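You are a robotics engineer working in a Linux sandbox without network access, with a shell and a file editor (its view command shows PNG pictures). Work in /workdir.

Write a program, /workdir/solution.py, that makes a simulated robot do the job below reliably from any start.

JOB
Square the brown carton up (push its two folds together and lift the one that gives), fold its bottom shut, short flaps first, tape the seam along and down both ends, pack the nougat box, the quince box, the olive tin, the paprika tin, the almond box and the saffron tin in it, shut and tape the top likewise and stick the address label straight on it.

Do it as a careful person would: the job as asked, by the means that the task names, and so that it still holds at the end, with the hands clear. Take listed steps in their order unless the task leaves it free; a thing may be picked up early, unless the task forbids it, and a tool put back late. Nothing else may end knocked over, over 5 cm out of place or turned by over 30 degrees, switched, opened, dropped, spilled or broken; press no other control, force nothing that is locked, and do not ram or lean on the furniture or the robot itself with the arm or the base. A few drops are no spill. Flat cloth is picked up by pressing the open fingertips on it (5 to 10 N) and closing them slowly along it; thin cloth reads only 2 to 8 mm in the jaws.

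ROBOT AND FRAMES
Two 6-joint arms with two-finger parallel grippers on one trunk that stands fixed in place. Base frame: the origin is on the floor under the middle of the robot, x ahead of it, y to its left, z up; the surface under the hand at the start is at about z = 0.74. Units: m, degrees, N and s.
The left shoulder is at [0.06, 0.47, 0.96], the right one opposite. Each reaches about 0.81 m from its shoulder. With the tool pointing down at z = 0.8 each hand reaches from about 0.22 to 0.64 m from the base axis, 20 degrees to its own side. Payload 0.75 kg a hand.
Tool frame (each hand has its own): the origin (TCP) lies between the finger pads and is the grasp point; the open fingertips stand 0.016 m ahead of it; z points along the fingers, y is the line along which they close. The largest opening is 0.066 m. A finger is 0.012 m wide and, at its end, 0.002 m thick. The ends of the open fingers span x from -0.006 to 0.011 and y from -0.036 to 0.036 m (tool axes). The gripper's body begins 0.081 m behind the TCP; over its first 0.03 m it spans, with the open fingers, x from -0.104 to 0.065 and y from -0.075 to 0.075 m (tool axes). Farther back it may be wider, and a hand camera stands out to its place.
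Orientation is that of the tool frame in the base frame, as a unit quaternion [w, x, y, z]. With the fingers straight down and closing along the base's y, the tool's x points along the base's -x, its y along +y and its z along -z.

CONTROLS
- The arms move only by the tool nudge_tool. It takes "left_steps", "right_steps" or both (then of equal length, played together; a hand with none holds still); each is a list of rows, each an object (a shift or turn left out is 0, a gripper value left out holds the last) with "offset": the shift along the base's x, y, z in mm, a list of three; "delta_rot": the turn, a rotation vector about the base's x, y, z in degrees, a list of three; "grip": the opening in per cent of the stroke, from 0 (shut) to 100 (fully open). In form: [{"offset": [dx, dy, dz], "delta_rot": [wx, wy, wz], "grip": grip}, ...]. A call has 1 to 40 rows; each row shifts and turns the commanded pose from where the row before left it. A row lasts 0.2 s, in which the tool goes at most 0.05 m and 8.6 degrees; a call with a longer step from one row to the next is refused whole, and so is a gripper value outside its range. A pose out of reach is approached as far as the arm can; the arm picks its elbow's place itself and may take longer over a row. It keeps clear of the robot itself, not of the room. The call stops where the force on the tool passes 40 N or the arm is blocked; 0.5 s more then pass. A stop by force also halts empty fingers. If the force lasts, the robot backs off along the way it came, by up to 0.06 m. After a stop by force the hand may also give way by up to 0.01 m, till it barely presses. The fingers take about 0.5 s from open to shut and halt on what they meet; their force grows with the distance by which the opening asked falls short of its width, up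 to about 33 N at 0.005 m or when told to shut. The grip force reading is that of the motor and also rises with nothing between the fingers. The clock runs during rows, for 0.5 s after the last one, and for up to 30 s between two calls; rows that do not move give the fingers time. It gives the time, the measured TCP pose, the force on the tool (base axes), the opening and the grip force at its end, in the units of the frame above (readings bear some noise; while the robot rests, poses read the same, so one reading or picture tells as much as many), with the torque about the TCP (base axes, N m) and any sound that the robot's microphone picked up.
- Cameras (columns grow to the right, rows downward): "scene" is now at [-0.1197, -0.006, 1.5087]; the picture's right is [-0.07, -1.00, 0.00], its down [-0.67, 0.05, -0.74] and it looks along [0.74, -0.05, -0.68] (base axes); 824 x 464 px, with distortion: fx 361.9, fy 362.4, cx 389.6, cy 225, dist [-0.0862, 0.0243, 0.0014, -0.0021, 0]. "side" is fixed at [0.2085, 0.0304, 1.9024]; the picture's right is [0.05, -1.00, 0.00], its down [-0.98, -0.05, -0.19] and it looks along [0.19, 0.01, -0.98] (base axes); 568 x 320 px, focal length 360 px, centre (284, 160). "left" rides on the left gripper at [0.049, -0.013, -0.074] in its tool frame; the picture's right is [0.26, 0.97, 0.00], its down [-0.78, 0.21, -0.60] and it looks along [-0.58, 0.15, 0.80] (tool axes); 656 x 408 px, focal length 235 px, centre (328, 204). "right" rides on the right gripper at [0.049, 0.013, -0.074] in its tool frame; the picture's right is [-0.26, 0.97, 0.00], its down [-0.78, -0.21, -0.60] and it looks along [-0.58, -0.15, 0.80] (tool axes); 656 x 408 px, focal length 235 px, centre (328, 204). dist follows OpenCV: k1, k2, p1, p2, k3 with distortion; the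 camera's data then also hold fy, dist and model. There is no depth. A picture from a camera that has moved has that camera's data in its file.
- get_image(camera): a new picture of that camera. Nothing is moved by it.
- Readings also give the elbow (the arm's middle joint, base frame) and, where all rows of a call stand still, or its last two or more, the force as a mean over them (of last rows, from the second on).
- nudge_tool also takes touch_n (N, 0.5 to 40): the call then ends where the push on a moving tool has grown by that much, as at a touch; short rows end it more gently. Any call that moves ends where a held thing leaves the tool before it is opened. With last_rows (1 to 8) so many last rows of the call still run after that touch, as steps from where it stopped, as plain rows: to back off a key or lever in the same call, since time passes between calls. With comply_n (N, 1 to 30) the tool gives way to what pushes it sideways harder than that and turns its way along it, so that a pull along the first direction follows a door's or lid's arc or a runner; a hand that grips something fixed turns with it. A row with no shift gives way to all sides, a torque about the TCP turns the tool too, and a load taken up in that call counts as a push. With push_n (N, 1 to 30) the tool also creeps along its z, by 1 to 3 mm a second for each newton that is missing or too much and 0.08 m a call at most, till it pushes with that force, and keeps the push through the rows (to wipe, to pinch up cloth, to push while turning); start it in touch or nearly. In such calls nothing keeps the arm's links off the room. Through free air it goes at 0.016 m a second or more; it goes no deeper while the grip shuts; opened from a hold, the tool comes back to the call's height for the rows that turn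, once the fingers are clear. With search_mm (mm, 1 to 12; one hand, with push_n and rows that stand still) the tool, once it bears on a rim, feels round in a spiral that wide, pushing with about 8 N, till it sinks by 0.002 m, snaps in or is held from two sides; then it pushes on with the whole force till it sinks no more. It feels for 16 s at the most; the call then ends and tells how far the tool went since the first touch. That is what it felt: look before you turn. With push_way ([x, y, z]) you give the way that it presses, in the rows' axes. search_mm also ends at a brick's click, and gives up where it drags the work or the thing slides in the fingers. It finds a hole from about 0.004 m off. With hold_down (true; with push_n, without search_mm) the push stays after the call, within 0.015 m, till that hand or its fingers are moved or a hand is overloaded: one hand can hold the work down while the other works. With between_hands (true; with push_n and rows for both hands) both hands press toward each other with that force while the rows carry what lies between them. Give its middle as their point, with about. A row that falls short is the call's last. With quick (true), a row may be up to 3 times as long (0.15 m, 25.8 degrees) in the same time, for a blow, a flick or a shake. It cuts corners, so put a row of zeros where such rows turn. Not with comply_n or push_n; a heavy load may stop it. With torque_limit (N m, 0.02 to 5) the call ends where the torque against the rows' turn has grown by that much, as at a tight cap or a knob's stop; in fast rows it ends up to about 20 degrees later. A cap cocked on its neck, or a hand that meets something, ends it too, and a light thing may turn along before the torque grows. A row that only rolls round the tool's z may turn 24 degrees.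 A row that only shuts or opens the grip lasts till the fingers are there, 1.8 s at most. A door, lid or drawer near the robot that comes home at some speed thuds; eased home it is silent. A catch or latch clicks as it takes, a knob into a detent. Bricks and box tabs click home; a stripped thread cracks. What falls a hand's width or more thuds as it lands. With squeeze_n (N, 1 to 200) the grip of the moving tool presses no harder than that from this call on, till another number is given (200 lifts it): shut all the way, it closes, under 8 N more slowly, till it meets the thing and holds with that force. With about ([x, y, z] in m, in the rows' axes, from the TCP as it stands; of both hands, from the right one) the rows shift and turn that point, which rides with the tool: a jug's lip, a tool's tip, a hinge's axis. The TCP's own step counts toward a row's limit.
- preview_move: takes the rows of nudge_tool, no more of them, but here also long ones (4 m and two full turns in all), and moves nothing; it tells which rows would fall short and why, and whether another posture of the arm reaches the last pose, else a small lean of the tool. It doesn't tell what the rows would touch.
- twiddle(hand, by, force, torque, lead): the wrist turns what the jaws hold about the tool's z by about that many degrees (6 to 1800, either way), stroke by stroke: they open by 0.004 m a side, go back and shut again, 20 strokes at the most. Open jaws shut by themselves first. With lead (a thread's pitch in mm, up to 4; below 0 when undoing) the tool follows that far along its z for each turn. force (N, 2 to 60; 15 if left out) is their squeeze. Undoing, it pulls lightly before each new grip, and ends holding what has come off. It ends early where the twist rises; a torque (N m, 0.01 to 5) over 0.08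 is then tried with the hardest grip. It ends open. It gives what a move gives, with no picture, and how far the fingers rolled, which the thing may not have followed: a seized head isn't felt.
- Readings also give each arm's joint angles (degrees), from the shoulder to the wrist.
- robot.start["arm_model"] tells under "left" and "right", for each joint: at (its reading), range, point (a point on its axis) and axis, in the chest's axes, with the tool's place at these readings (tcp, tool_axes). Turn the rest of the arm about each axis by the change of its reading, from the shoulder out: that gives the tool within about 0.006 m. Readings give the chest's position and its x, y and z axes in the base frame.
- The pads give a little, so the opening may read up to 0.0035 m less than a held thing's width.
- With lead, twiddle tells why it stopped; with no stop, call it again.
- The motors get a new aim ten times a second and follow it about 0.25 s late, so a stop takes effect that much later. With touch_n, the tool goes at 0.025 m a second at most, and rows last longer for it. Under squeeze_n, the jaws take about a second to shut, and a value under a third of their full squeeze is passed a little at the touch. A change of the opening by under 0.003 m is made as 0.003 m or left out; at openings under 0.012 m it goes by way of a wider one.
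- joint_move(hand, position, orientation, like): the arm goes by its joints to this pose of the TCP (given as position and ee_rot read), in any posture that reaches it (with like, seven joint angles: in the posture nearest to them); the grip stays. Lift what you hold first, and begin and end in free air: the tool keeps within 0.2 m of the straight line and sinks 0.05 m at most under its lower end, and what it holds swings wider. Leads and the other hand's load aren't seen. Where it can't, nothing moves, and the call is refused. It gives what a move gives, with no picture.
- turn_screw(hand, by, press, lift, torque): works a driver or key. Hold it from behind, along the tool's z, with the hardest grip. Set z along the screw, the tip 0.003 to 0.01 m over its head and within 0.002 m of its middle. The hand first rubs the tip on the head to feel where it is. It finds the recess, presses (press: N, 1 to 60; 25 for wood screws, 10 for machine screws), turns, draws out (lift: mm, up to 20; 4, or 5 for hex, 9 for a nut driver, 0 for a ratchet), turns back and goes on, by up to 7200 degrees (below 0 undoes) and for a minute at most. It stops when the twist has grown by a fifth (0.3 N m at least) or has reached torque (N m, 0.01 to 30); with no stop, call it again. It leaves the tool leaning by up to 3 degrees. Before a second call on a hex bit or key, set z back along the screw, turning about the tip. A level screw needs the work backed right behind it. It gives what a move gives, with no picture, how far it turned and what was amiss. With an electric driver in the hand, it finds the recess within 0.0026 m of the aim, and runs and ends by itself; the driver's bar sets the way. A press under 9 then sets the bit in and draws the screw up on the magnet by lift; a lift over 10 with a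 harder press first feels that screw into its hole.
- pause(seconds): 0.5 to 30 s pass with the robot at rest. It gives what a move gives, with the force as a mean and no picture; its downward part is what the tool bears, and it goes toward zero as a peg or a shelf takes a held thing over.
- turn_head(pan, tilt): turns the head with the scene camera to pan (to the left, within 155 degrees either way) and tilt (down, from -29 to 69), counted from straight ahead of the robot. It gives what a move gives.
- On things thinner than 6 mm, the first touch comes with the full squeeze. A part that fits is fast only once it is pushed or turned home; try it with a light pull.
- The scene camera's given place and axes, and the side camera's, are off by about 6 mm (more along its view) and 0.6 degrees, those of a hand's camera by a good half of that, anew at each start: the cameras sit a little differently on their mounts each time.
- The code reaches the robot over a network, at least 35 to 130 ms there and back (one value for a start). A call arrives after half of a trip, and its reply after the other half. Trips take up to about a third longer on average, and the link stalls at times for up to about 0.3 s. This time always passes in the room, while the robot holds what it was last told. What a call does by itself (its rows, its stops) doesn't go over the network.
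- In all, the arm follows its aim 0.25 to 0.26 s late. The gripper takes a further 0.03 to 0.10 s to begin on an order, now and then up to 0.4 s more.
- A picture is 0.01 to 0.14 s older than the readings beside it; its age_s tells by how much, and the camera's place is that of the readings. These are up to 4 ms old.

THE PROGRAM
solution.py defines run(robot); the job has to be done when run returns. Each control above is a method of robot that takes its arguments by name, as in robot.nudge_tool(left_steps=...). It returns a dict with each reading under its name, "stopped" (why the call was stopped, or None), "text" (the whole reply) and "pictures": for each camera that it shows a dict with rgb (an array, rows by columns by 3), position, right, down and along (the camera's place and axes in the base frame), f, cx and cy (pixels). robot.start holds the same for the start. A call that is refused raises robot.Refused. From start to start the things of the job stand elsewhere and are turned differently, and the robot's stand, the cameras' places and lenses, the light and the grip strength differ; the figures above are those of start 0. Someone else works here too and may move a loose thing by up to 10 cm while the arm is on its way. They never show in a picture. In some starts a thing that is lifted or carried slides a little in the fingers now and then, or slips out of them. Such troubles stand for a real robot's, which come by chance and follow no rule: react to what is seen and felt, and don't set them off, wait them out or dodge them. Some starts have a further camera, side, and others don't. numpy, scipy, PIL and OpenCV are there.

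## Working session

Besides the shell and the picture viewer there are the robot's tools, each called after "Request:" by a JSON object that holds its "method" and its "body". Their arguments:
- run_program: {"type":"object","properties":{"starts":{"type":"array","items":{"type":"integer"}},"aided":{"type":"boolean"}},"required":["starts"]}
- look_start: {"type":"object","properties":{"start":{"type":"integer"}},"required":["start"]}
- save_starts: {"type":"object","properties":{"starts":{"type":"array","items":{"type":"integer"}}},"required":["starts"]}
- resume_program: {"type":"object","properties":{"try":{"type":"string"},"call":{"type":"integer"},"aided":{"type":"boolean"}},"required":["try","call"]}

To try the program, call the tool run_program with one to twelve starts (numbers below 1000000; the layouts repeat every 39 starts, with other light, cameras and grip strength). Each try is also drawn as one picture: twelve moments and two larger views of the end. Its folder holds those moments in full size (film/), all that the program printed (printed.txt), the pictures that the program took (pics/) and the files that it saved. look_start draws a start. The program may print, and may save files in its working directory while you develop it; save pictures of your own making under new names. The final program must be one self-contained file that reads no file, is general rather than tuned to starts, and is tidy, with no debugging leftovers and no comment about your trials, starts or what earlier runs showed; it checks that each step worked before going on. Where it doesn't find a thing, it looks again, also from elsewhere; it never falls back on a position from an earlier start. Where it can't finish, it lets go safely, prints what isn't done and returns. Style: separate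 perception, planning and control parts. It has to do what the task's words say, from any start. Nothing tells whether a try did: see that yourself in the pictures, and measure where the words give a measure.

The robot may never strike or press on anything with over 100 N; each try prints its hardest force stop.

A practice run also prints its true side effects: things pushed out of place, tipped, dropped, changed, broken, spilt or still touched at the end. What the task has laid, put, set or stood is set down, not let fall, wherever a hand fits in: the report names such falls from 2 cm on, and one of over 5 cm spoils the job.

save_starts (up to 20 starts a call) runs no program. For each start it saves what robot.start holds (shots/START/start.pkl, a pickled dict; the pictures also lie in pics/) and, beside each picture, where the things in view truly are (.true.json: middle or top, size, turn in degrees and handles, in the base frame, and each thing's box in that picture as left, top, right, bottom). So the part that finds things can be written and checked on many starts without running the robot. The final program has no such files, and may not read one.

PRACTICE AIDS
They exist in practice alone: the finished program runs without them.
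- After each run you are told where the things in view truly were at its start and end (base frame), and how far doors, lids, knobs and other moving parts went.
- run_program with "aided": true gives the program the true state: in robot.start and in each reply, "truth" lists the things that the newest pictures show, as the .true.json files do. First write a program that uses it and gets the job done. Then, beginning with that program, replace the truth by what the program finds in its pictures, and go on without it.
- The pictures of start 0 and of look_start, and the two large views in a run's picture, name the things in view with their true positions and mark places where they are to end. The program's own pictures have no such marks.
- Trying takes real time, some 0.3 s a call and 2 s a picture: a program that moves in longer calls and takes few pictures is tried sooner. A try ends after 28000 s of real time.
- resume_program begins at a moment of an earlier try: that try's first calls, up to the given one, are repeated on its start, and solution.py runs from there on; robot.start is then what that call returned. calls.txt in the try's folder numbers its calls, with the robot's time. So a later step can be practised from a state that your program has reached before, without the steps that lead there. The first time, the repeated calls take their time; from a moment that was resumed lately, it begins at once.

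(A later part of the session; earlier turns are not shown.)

View /workdir/tmp/a5.png

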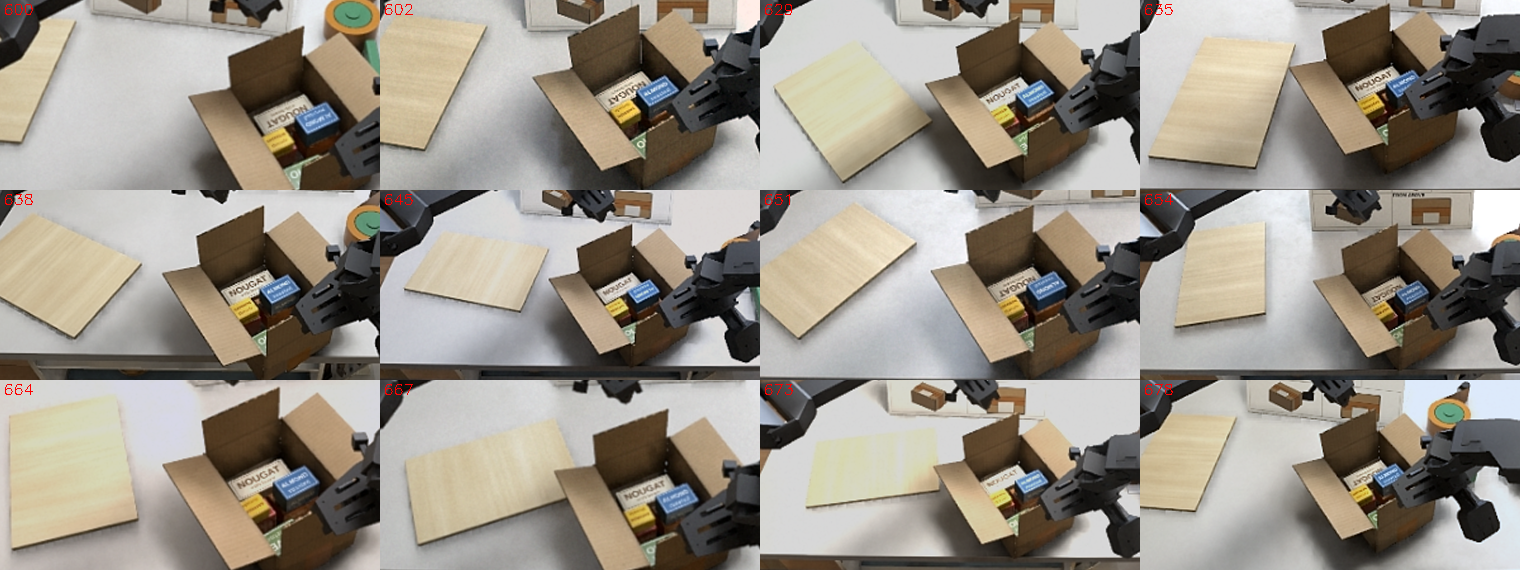

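View /workdir/tmp/a4.png

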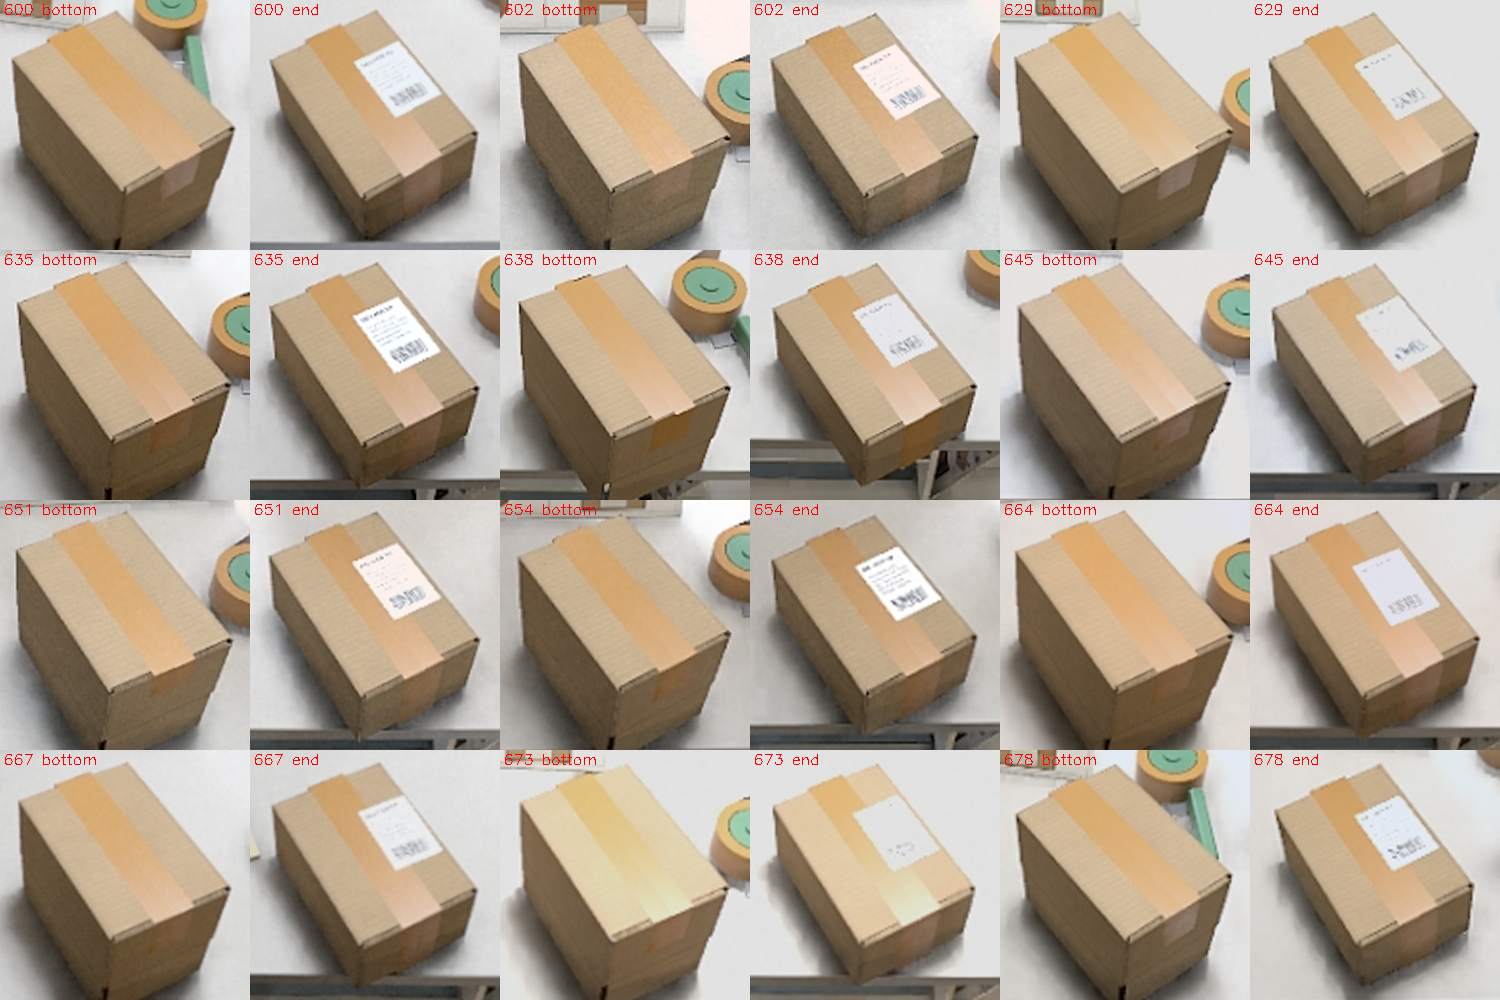

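View /workdir/tmp/a3.png

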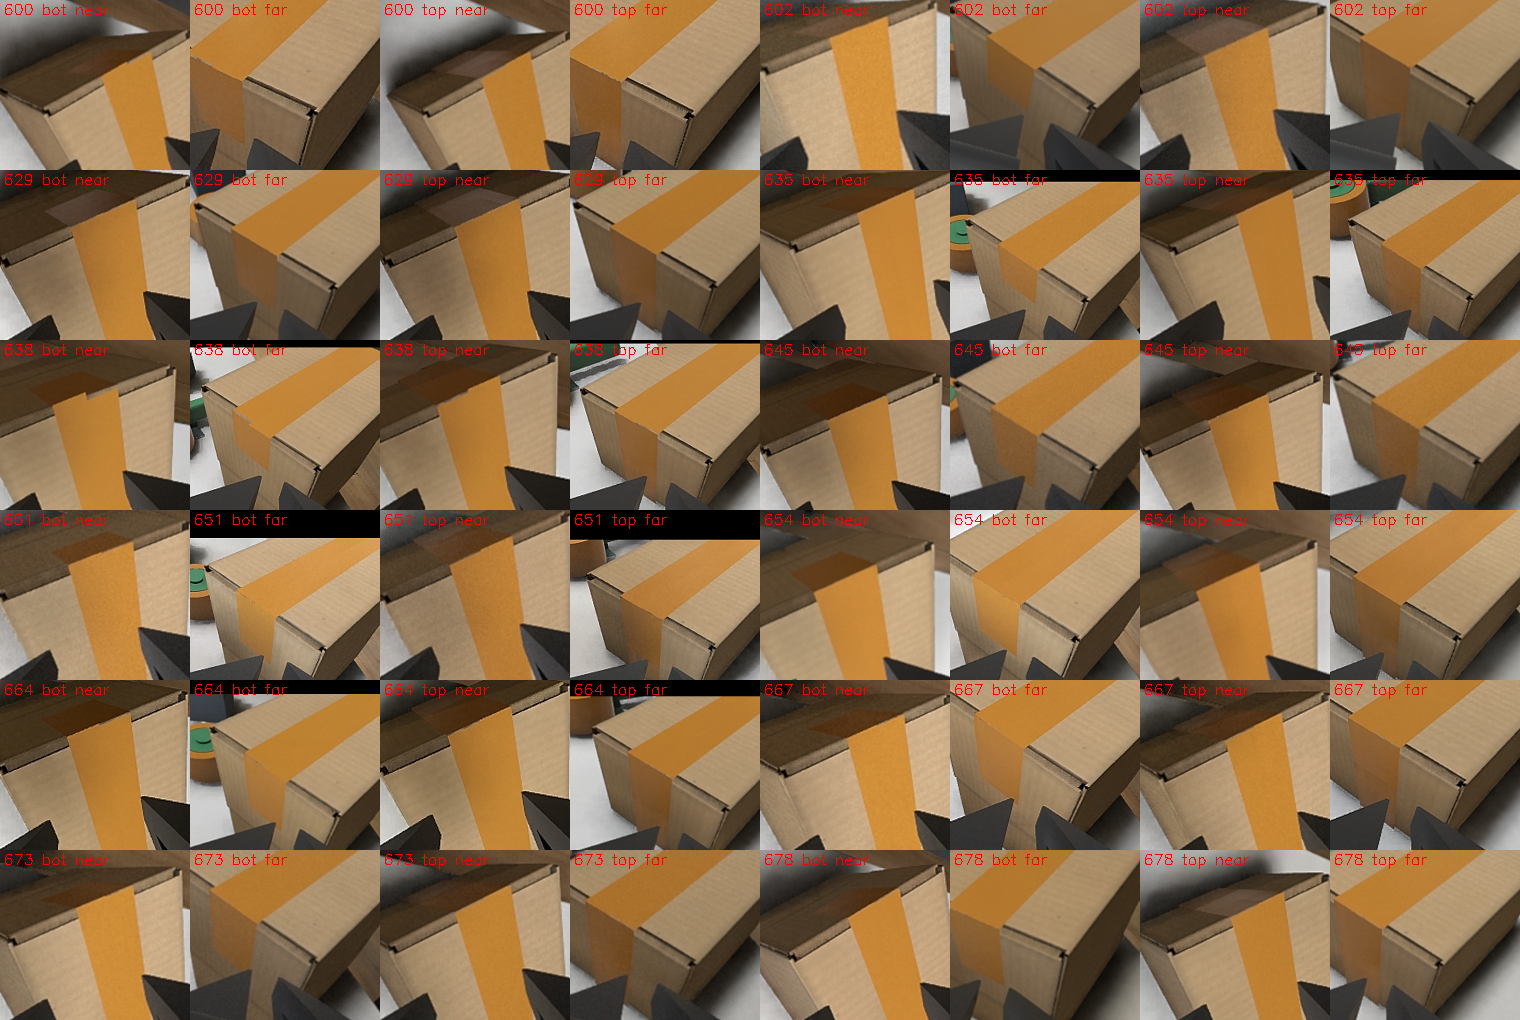

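```bash
cd /workdir && export PYTHONPATH=dev:tmp:$PYTHONPATH OMP_NUM_THREADS=1; ls runs/148_start602/pics | grep png | sort -n | sed -n 62,92p | tr '\n' ' '; cat tmp/p1.py; ls runs/148_start602
```

```text
277_scene.png 280_scene.png 292_scene.png 293_scene.png 295_left.png 297_left.png 300_scene.png 302_left.png 304_left.png 306_left.png 308_left.png 309_scene.png 311_left.png 312_scene.png 314_left.png 315_scene.png 317_left.png 318_scene.png 323_scene.png 325_right.png 327_scene.png 329_left.png 332_left.png 337_scene.png 346_left.png 351_left.png 356_scene.png 365_left.png 370_left.png 375_scene.png 384_left.png from vz import *
ims=[];names=[]
for a in sys.argv[1:]:
    if '_' in a: run=a; continue
    f,=glob.glob('runs/%s/pics/%s_*.png'%(run,a)); w=View('scene' if 'scene' in f else 'x',load(f)); u=w.project(vec(.42,.12,.82))
    ims.append(draw(w,[],box=(u[0]-150,u[1]-95,u[0]+150,u[1]+95) if 'scene' in f else (0,0,656,408),size=(380,238))); names.append(run[-3:]+' '+a)
montage(ims,4,names=names)
calls.txt
film
film.png
pics
printed.txt
solution.py
```

```bash
cd /workdir && export PYTHONPATH=dev:tmp:$PYTHONPATH OMP_NUM_THREADS=1; python3 tmp/p1.py 148_start602 293 295 297 300 302 304 306 308 309 311 312 314 315 317 318 323 325 327 329 332; sed -n 290,335p runs/148_start602/calls.txt | cut -c1-160
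```

```text
290 599.7 s get_image
291 601.3 s get_image
292 602.9 s nudge_tool
293 603.8 s nudge_tool
294 605.2 s nudge_tool
295 607.2 s nudge_tool
296 607.2 s get_image
297 613.3 s nudge_tool
298 613.4 s get_image
299 616.8 s nudge_tool
300 616.8 s get_image
301 620.9 s nudge_tool
302 621.0 s get_image
303 623.6 s nudge_tool
304 624.4 s nudge_tool
305 624.4 s get_image
306 627.0 s nudge_tool
307 629.4 s nudge_tool
308 630.9 s nudge_tool
309 635.4 s nudge_tool
310 635.4 s get_image
311 636.6 s nudge_tool
312 637.5 s nudge_tool
313 638.3 s nudge_tool
314 640.3 s nudge_tool
315 642.7 s nudge_tool
316 643.6 s nudge_tool
317 646.4 s nudge_tool
318 650.2 s nudge_tool
319 650.3 s get_image
320 652.8 s nudge_tool
321 653.6 s nudge_tool
322 654.3 s nudge_tool
323 655.1 s nudge_tool
324 655.1 s get_image
325 657.6 s nudge_tool
326 659.6 s nudge_tool
327 661.2 s nudge_tool
328 665.2 s nudge_tool
329 665.2 s get_image
330 666.3 s nudge_tool
331 667.0 s nudge_tool
332 667.8 s nudge_tool
333 670.0 s nudge_tool
334 671.8 s nudge_tool
335 672.8 s nudge_tool
```

View /workdir/tmp/a.png

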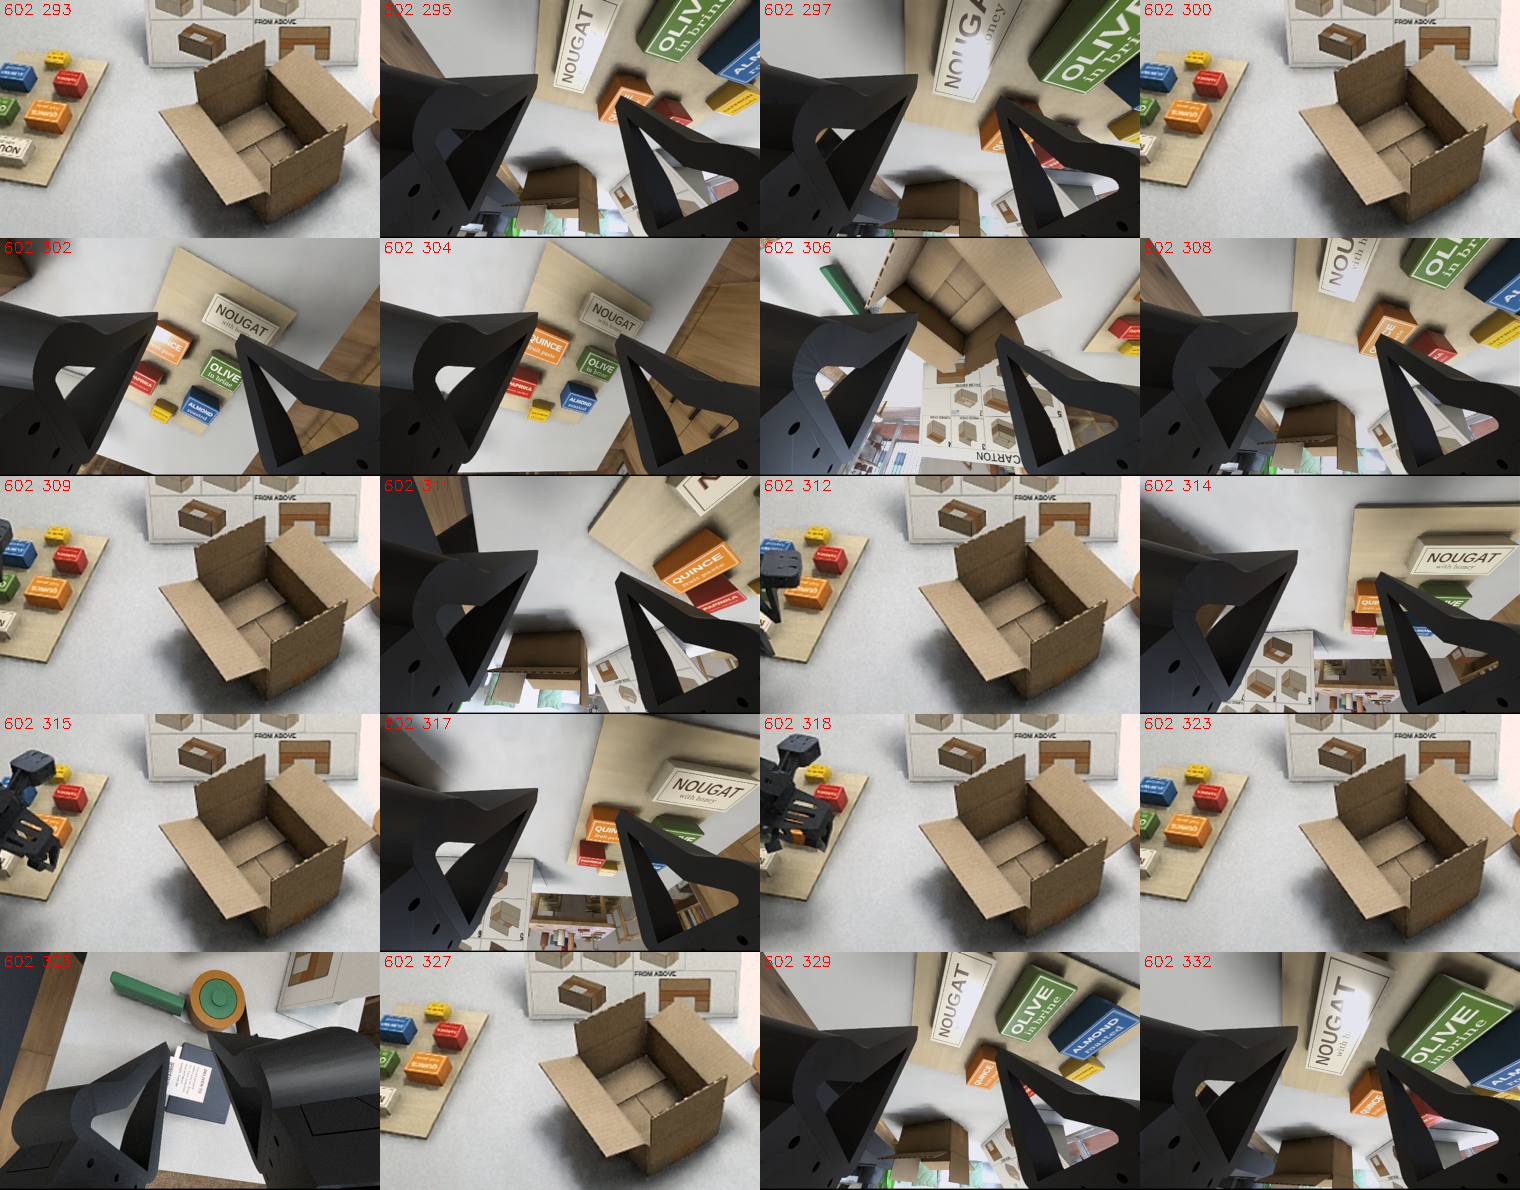

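```bash
cd /workdir && ls src; grep -n "^def \|^class \|    def " src/g_job.py | sed -n 1,140p
```

```text
a_base.py
b_vision.py
c_things.py
d_eyes.py
e_plan.py
f_ctrl.py
g_job.py
13:class Slipped(Failure):
17:class Worker:
20:    def __init__(self, robot):
28:    def balls(self, hand):
32:    def gap_at(self, hand, but=(), opening=None):
36:        def gap(postures):
41:    def go_to(self, hand, q, opening=None, **options):
51:    def park(self, *hands):
55:    def approach(self, hand, strokes, opening=None, flips=(False,), but=()):
64:    def line_up(self, plan, see, openings, flips=None, but=()):
81:    def follow(self, strokes, first=0, last=None, **options):
87:    def carrying(self, outcome):
95:    def work(self, strokes, first=0, last=None, step=0.008, **options):
99:    def back_off(self, hand, *offsets):
103:    def withdraw(self, *hands):
108:    def grasp(self, strokes, force, load=None):
114:    def release(self, hand, opening):
118:    def let_go(self):
132:    def hold(self, seconds):
135:    def look(self, name="scene", hiding=HANDS):
140:    def look_over_table(self):
144:    def look_closely(self, hand, points, height=0.2, offsets=(0.05, 0.12), aside=0):
153:    def idle_hand(self):
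156:    def seek(self, name, find, view, hand, middle):
166:    def note_carton(self, carton):
169:    def note_gun(self, gun):
172:    def note_feeder(self, parts):
175:    def note_goods(self, name, box):
178:    def see_carton(self, flaps=None, radius=0.02):
190:    def see_which(self, *expected):
201:    def see_lying_carton(self):
204:    def see_gun(self):
213:    def see_gun_closely(self):
222:    def goods_but(self, name):
225:    def see_goods(self, name):
234:    def see_feeder_closely(self):
239:    def see_feeder(self):
250:    def see_gun_in_hand(self, on_lid=False, least=0):
260:    def check_grip(self):
269:def one_way(strokes):
273:def both(value):
277:class Job(Worker):
280:    def survey(self):
303:    def make_room(self):
309:    def look_around(self, hand, target):
318:    def find_the_rest(self, view):
333:    def drag_toward(self, goal):
335:        def next_place():
344:    def lay_ready(self):
353:    def square_up(self):
368:    def pop_open(self, higher):
390:    def take_folds(self):
391:        def plan():
397:    def overbend(self, seconds):
407:    def stand_up(self):
423:    def shift(self, hand, goal):
431:    def clasp(self, goal):
439:    def bring_to(self, place, yaw):
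455:    def true_up(self, tolerance):
474:    def fold_short_flaps(self, more=0):
498:    def fold_long_flaps(self, last):
510:    def keep_abreast(self, strokes):
519:    def raise_long_flaps(self):
529:    def shut_long_flaps(self):
547:    def ease_jam(self):
557:    def span_long_flaps(self):
576:    def take_gun(self):
588:    def put_gun_down(self):
604:    def put_gun_back(self):
613:    def move_gun(self):
618:    def roll(self, leg, lead=0, step=0.008):
624:    def steer(self, leg):
633:    def press_on(self, legs, way, force, lead, most):
646:    def ready_gun(self):
659:    def lay_tape(self):
678:    def tape(self):
700:    def turn_round(self):
711:    def lift_gun_off(self):
717:    def bare_part(self):
734:    def look_at_end(self, hand, way, eye, depth):
743:    def pin(self):
751:    def turn_over(self):
767:    def splay(self):
780:    def take_goods(self, name):
803:    def stow(self, name):
819:    def find_dropped(self, name):
840:    def lay_flat(self, name, home):
849:    def pack(self, name):
862:    def pack_all(self):
871:    def shut_top(self):
875:    def take_label(self):
898:    def stick_label(self):
917:    def check_label(self):
925:    def return_gun(self):
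932:    def steps(self):
942:    def carry_out(self, step):
952:    def take_stock(self):
964:def run(robot):
```

```bash
cd /workdir && grep -n "^def \|^class \|^[A-Z_]* = " src/c_things.py src/b_vision.py
```

```text
src/c_things.py:11:def brown(view):
src/c_things.py:15:def card(view):
src/c_things.py:20:class Carton:
src/c_things.py:82:def find_flat_carton(view):
src/c_things.py:90:def by_its_creases(flat, views):
src/c_things.py:101:def evidence(carton, view, tint):
src/c_things.py:108:def wrong_shade(carton, view, side):
src/c_things.py:120:def find_carton(expected, view, radius, flaps=None):
src/c_things.py:142:def find_lying_carton(expected, view):
src/c_things.py:154:GOODS = {  # size, and hue, its tolerance and least saturation
src/c_things.py:162:BOARD = vec(0.2, 0.3, 0.01)
src/c_things.py:165:def lying_box(size, foot):
src/c_things.py:170:def rolled_over(box):
src/c_things.py:175:def pale_wood(view):
src/c_things.py:179:def lettered_cream(view):
src/c_things.py:189:def goods_tint(name, view):
src/c_things.py:194:def yaw_of(pose):
src/c_things.py:198:def find_goods(name, view, middle, radius, foot, size=None, on=None):
src/c_things.py:210:def box_close_up(box, view, screens=()):
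src/c_things.py:218:def find_moved_goods(name, box, view, before, middle):
src/c_things.py:232:def foot_at(place, board):
src/c_things.py:237:def box_on_any_face(name, place, board, overview, views, screens):
src/c_things.py:255:def find_board(view):
src/c_things.py:264:ROLLER = 0.012
src/c_things.py:265:GUN_HEIGHT = TABLE + 0.029
src/c_things.py:266:GUN_CENTRE = vec(-0.141, 0.049, 0)
src/c_things.py:267:GUN_BALLS = np.array([(0, 0, 0, 0.027), (-0.041, 0.015, 0, 0.034), (-0.105, 0.058, 0, 0.06), (-0.161, 0.032, 0, 0.035)]
src/c_things.py:271:def gun_parts(pose):
src/c_things.py:280:def whole_gun(pose):
src/c_things.py:284:def lying_gun(x):
src/c_things.py:289:def gun_green(view):
src/c_things.py:293:def gun_colours(view):
src/c_things.py:297:def find_gun(view, middle, radius):
src/c_things.py:309:def gun_close_up(gun, view):
src/c_things.py:317:GUN_PLATE = [(-0.182, 0.0125), (0.002, -0.008), (0.004, 0.005), (-0.071, 0.07), (-0.182, 0.07)]
src/c_things.py:320:def held_gun_parts(pose):
src/c_things.py:326:def find_held_gun(gun, held_at, view, screens):
src/c_things.py:353:def gapes(carton, view):
src/c_things.py:359:def tape_contrast(view, middle, along, across, sheen=0):
src/c_things.py:372:def tape_on_lid(carton, view, places):
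src/c_things.py:377:def tape_on_end(carton, view, side):
src/c_things.py:384:LABEL = vec(0.09, 0.06, 0)
src/c_things.py:385:LABEL_HEIGHT = TABLE + 0.0755
src/c_things.py:386:FEEDER = vec(0.1086, 0.118, 0.074)
src/c_things.py:389:def feeder_parts(x):
src/c_things.py:395:def slate(view):
src/c_things.py:401:def find_feeder(views, middle, radius):
src/c_things.py:412:def feeder_close_up(label, view):
src/c_things.py:419:def held_label_parts(tool, side, x):
src/c_things.py:424:PATCH = np.stack(np.meshgrid(*[np.linspace(-0.012, 0.012, 7)] * 2, [0]), -1)[:, :, 0]
src/c_things.py:427:def like_patch(view, points):
src/c_things.py:434:def find_held_label(view, tool, side, skew, pinch):
src/c_things.py:453:def is_white(view, middle):
src/c_things.py:460:def label_askew(view, middle, yaw):
src/c_things.py:470:def leaflet_parts(x):
src/c_things.py:476:def find_leaflet(view):
src/b_vision.py:6:TABLE = 0.74
src/b_vision.py:9:def ramp(value, zero, one):
src/b_vision.py:13:def sample(image, uv):
src/b_vision.py:19:def disc(radius):
src/b_vision.py:23:class View:
src/b_vision.py:94:class Box:
src/b_vision.py:131:class Cylinder(Box):
src/b_vision.py:168:class Sheet:
src/b_vision.py:190:class Edge:
src/b_vision.py:205:class Outline:
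src/b_vision.py:262:def fit(model, guess, spread, views, tint=None, reaches=(10, 6, 3, 2), cameras=None, screens=(), prior=None):
src/b_vision.py:293:def support(parts, views, tint=None, screens=()):
src/b_vision.py:300:def match(view, likeness, model, middle, radius, yaws, cell=0.003, unlike=0, on=None):
src/b_vision.py:328:def edge_gauge(view, blur):
src/b_vision.py:341:def match_edges(view, model, guess, radius, turn, screens=(), cell=0.002):
```

```bash
cd /workdir && sed -n 150,262p src/c_things.py; sed -n 135,165p src/g_job.py; sed -n 220,234p src/g_job.py; sed -n 778,870p src/g_job.py; sed -n 930,985p src/g_job.py
```

```text
    return max((find_carton(guess, view, 0.01) for _, guess in guesses[:3]),
               key=lambda item: item[1] - min(0.015 * abs(item[0].corner - expected.corner), 0.1))


GOODS = {  # size, and hue, its tolerance and least saturation
    "nougat box": ((0.100, 0.042, 0.024), None),
    "quince box": ((0.066, 0.046, 0.034), (29, 8, 0.54)),
    "olive tin": ((0.066, 0.044, 0.030), (92, 20, 0.25)),
    "paprika tin": ((0.050, 0.036, 0.040), (3, 10, 0.45)),
    "almond box": ((0.060, 0.040, 0.036), (-145, 15, 0.35)),
    "saffron tin": ((0.042, 0.034, 0.024), (50, 7, 0.55)),
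}
BOARD = vec(0.2, 0.3, 0.01)


def lying_box(size, foot):
    """The model of a box that stands level; a fourth number, if any, raises it."""
    return lambda x: [Box(Pose(vec(x[0], x[1], foot + size[2] / 2 + sum(x[3:])), rot_z(x[2])), np.array(size) / 2)]


def rolled_over(box):
    """The box in the same place, with its width upward."""
    return Box(box.pose + Z * (box.half[1] - box.half[2]), box.half[[0, 2, 1]])


def pale_wood(view):
    return view.tint(41, 7, 0.12, 0.31)


def lettered_cream(view):
    """Pale, with dark lettering near."""
    stroke = disc(max(2, 0.007 * view.focal[0] / (view.pose.p[2] - TABLE)))
    paper = cv2.morphologyEx(view.rgb, cv2.MORPH_CLOSE, stroke)
    light = paper.max(2)
    pale = ramp((light - paper.min(2)) / (light + 0.03), 0.19, 0.11) * ramp(light, 0.6, 0.8)
    ink = ramp((paper - view.rgb).mean(2) / (light + 0.03), 0.08, 0.2) * cv2.erode(pale, disc(1))
    return np.float32(pale * ramp(cv2.blur(cv2.dilate(ink, stroke), (2 * len(stroke) - 1,) * 2), 0.05, 0.4))


def goods_tint(name, view):
    colour = GOODS[name][1]
    return colour and view.tint(*colour)


def yaw_of(pose):
    return atan2d(pose.R[1, 0], pose.R[0, 0])


def find_goods(name, view, middle, radius, foot, size=None, on=None):
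    """One of the goods as a box, and how sure that is."""
    size, tint = GOODS[name][0] if size is None else size, goods_tint(name, view)
    model = lying_box(size, foot)
    sought = lying_box((*size[:2], 0), foot + size[2]) if tint is None else model
    likeness, place = lettered_cream(view) if tint is None else tint, middle
    for span in (radius, 0.02):
        place, score = match(view, likeness, sought, vec(*place[:2], foot + size[2]), span, range(0, 180, 6), 0.002, on=on)
    place, backing = fit(model, place, (0.005, 0.005, 6), [view], lambda view: tint, (4, 3, 2))
    return model(place)[0], min(2 * score, 0.3 + backing)


def box_close_up(box, view, screens=()):
    """A box that is roughly known, by its edges alone: from near, glare takes its colours."""
    model = lying_box(2 * box.half, box.pose.p[2] - box.half[2])
    place, score = match_edges(view, model, vec(*box.pose.p[:2], yaw_of(box.pose)), 0.03, 88, screens)
    place, _ = fit(model, place, (0.003, 0.003, 4), [view], None, (3, 2), screens=screens)
    return model(place)[0], score


def find_moved_goods(name, box, view, before, middle):
    """Where one of the goods has got to since the view before: its old place, if no other shows a change."""
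    colour = GOODS[name][1]
    likeness = ramp(np.abs(cv2.blur(view.rgb - before.rgb, (3, 3))).max(2), 0.04, 0.1) * before.clear
    if colour:
        likeness = likeness * view.tint(colour[0], colour[1] + 8, 0.65 * colour[2])
    likeness = cv2.fillConvexPoly(np.float32(likeness), cv2.convexHull(np.int32(view.project(box.corners()))), 0.5)
    place = middle
    for span in (0.4, 0.03):
        place, _ = match(view, likeness, lying_box(2 * box.half, TABLE + 0.005), vec(*place[:2], TABLE + 0.02), span,
                         range(0, 180, 15), 0.004)
    return place


def foot_at(place, board):
    """The height of what a thing stands on there."""
    return TABLE + BOARD[2] * (board.distance(vec(*place[:2], TABLE + BOARD[2])[None])[0] < 0.002)


def box_on_any_face(name, place, board, overview, views, screens):
    """One of the goods about here, even on top of another, as two close views and the overview agree, and how sure that is."""
    long, wide, high = GOODS[name][0]
    perches = [(box.pose.p * (1, 1, 0), box.pose.p[2] + box.half[2]) for box in screens if norm(box.pose.p[:2] - place[:2]) < 0.08]
    found = []
    for size in ((long, wide, high), (long, high, wide), (max(wide, high), min(wide, high), long)):
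        rough = find_goods(name, overview, place, 0.08, foot_at(place, board), size)[0].pose.p
        spots = (place, vec(*rough[:2], 0))[:1 + (norm(rough[:2] - place[:2]) > 0.012)]
        for x, foot in [(spot, foot_at(spot, board)) for spot in spots] + perches:
            model = lying_box(size, foot)
            (box, first), (other, second) = (box_close_up(model(x)[0], view, screens) for view in views)
            _, third = match_edges(overview, model, vec(*box.pose.p[:2], yaw_of(box.pose)), 0.004, 4, screens)
            taken = any(screen.distance(box.pose.p[None])[0] < 0.003 for screen in screens)
            doubt = 10 * norm(box.pose.p - other.pose.p) + 0.3 * taken + 0.1 * (foot > TABLE + 0.02) - 0.06 * (size[2] == high)
            found.append((box, (first + second + third) / 3 - doubt))
    return max(found, key=lambda item: item[1])


def find_board(view):
    model = lying_box(BOARD, TABLE)
    wares = np.max([goods_tint(name, view) for name in GOODS if GOODS[name][1]], axis=0)
    likeness = np.maximum(pale_wood(view), 0.8 * wares)
    place, score = match(view, likeness, model, vec(0.48, 0.38, TABLE), 0.25, range(0, 180, 5), 0.005)
    place, _ = fit(model, place, (0.01, 0.01, 5), [view], pale_wood, (5, 3))
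    return model(place), 2 * score

    def look(self, name="scene", hiding=HANDS):
        picture = self.robot.get_image(camera=name)["pictures"][name]
        read = {h: arm.q for h, arm in self.arms.items()}
        return self.eyes.view(name, picture, read, np.concatenate([self.balls(h) for h in hiding]))

    def look_over_table(self):
        """The leaflet is left out, whose print is like that of the goods."""
        return self.look().cover(self.room.things["leaflet"])

    def look_closely(self, hand, points, height=0.2, offsets=(0.05, 0.12), aside=0):
        """A picture of these points by the hand's camera."""
        postures = viewpoints(hand, self.eyes.mounts[hand], np.atleast_2d(points), (height, height + 0.05), offsets,
                              self.gap_at(hand), aside)
        if not postures:
            raise Failure(f"the {hand} camera finds no place to look from")
        self.go_to(hand, min(postures, key=lambda q: norm(q - self.arms[hand].q)), rest=1)
        return self.look(hand)

    def idle_hand(self):
        return min(HANDS, key=lambda h: norm(self.arms[h].push) + bool(self.taken[h]))

    def seek(self, name, find, view, hand, middle):
        """What find makes of the view or, if that is not sure, of what the hand sees from above."""
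        thing, score = find(view)
        for height in (0.33, 0.24):
            if score < SURE:
                thing, score = max((thing, score), find(self.look_closely(hand, middle, height)), key=lambda item: item[1])
        if score < SURE / 2:
            raise Failure(f"the {name} is not to be seen")
        return thing

            self.note_gun(self.seek("tape gun", lambda v: find_gun(v, middle, 0.2), self.look(), "right", middle))

    def goods_but(self, name):
        return [box for other, box in self.goods.items() if other != name]

    def see_goods(self, name):
        expected = self.goods[name]
        box, score = box_close_up(expected, self.look("left"), self.goods_but(name))
        if score < SURE:
            box, score = find_goods(name, self.look_over_table(), expected.pose.p, 0.15, expected.pose.p[2] - expected.half[2],
                                    2 * expected.half)
        self.note_goods(name, box)
        return norm(box.pose.p - expected.pose.p) + 0.0005 * abs(wrap(yaw_of(box.pose) - yaw_of(expected.pose), 180))

    def see_feeder_closely(self):
        self.see_carton({LEFT: (-110, 20), RIGHT: (-110, 20)})

    def take_goods(self, name):
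        """False if the fingers feel that it lies on another face than it seemed to."""
        size = 2 * self.goods[name].half
        opening = min(size[1:].max() + 0.018, 0.066)
        strokes = self.line_up(lambda: {"left": picking(name, self.goods[name])}, lambda: self.see_goods(name),
                               {"left": opening}, but=(name,))
        self.follow(strokes, 1, 2)
        self.body.settle("left")
        if self.see_goods(name) > MOVED:
            self.follow(strokes, 0, 1)
            raise Slipped(f"the {name} has been moved")
        self.follow(strokes, 2, 3, step=0.012)
        self.grasp(strokes, 10, goods_load(name, self.goods[name].half))
        _, off_width, off_height = np.abs(size - 0.001 - self.arms["left"].opening)
        if off_width > 0.006 and off_height < 0.003:
            self.release("left", opening)
            self.follow(strokes, 0, 1, step=0.02)
            self.note_goods(name, rolled_over(self.goods[name]))
            return False
        del self.room.things[name]
        self.follow(strokes, 3, step=0.02)
        return True

    def stow(self, name):
        """If its own spot is blocked, it goes onto the lowest pile."""
        half, arm = self.goods[name].half, self.arms["left"]
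        for spot in [STOWAGE[name][0]] * 2 + [STOWAGE["nougat box"][0]] * 2:
            strokes = self.line_up(lambda: {"left": [stowing(name, half, self.carton, spot, self.piles)]}, self.see_carton, {"left": None})
            self.body.settle("left")
            self.follow(strokes, 1, 2, step=0.02)
            self.work(strokes, 2, 4, step=0.01)
            if norm(arm.pose.p - strokes["left"][3][0].p) < 0.012 or arm.pose.p[2] < self.carton.top[2] - 0.025:
                self.release("left", max(2 * half[1], arm.opening) + 0.008)
                self.follow(strokes, 4, step=0.02)
                self.piles[spot] += 2 * half[2]
                return
            self.follow(strokes, 5, step=0.02)
        raise Failure(f"the {name} does not go in")

    def find_dropped(self, name):
        """It may have come to lie on any face; returns whether that is outside the carton."""
        self.park("left")
        before, self.overview, box, middle = self.overview, self.look_over_table(), self.goods[name], self.carton.middle
        place, score = find_moved_goods(name, box, self.overview, before, (box.pose.p + middle) / 2), 0
        point, board = vec(*place[:2], TABLE + BOARD[2]), self.room.things["board"][0]
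        if Box(self.carton.pose, (LENGTH / 2, WIDTH / 2, HEIGHT / 2)).distance(point[None])[0] > 0.005:
            self.note_goods(name, lying_box(2 * box.half, foot_at(place, board))(place)[0])
            space = block(point - (0.03, 0.03, 0), point + (0.03, 0.03, 0.06)).corners()
            views = [self.look_closely("left", space, 0.15, (0.02, 0.05), Y * side) for side in (0.08, -0.08)]
            box, score = box_on_any_face(name, place, board, self.overview, views, self.goods_but(name))
            self.note_goods(name, box)
        if score < SURE:
            _, inside = find_goods(name, self.look_closely("left", middle, 0.3), middle, 0.09, TABLE + 0.015)
            if max(score, inside) < SURE / 2:
                raise Failure(f"the {name} is not to be seen")
            if inside > score + 0.1:
                self.room.things.pop(name, None)
                return False
        return True

    def lay_flat(self, name, home):
        box = self.goods[name]
        strokes = {"left": self.approach("left", tipping(box, self.taken["left"][2][0], home), but=("board",))}
        self.follow(strokes, 1, 2, step=0.02)
        self.body.settle("left")
        self.work(strokes, 2, 3, step=0.005)
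        self.release("left", self.arms["left"].opening + 0.013)
        self.follow(strokes, 3, step=0.015)

    def pack(self, name):
        home = self.goods[name]
        for _ in range(8):
            with contextlib.suppress(Slipped):
                if not self.take_goods(name):
                    continue
                if not too_tall(name, self.goods[name]):
                    return self.stow(name)
                self.lay_flat(name, home)
            if not self.find_dropped(name):
                return
        raise Failure(f"the {name} does not stay in the hand")

    def pack_all(self):
        if max(self.carton.flaps[[LEFT, RIGHT]]) > SPLAYED:
            self.splay()
        self.overview = self.look_over_table()
        for name in list(self.goods):
            self.pack(name)
            del self.goods[name]
        self.park("left")

            self.move_gun()

    def steps(self):
        return [("finding the things", self.survey), ("making room", self.make_room),
                ("squaring the carton up", self.square_up), ("standing it bottom up", self.stand_up),
                ("folding the bottom's short flaps", self.fold_short_flaps), ("shutting the bottom", self.shut_long_flaps),
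                ("taping the bottom", self.tape), ("turning the carton over", self.turn_over),
                ("packing the goods", self.pack_all),
                ("folding the top's short flaps", self.fold_short_flaps), ("shutting the top", self.shut_top),
                ("taping the top", self.tape), ("sticking the label on", self.stick_label),
                ("putting the tape gun back", self.return_gun)]

    def carry_out(self, step):
        """A step that breaks off is begun once more, from where the things then are."""
        try:
            step()
        except (Failure, self.robot.Refused):
            self.let_go()
            if self.gun_found:
                self.take_stock()
            step()

    def take_stock(self):
        for name, box in self.goods.items():
            self.note_goods(name, box)
        if self.carton.stance == LYING:
            self.see_lying_carton()
        else:
            self.see_carton({flap: (min(self.carton.flaps[flap] - 20, 10), 90) for flap in (LEFT, RIGHT)}, 0.04)
        self.note_gun(self.gun)
        self.see_gun_closely()
        self.park("right")


def run(robot):
    job = Job(robot)
    steps = job.steps()
    try:
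        while steps:
            job.carry_out(steps[0][1])
            del steps[0]
    except Exception as failure:
        job.let_go()
        print(f"Stopped because {failure}. Not done: {', '.join(name for name, _ in steps)}.")
```

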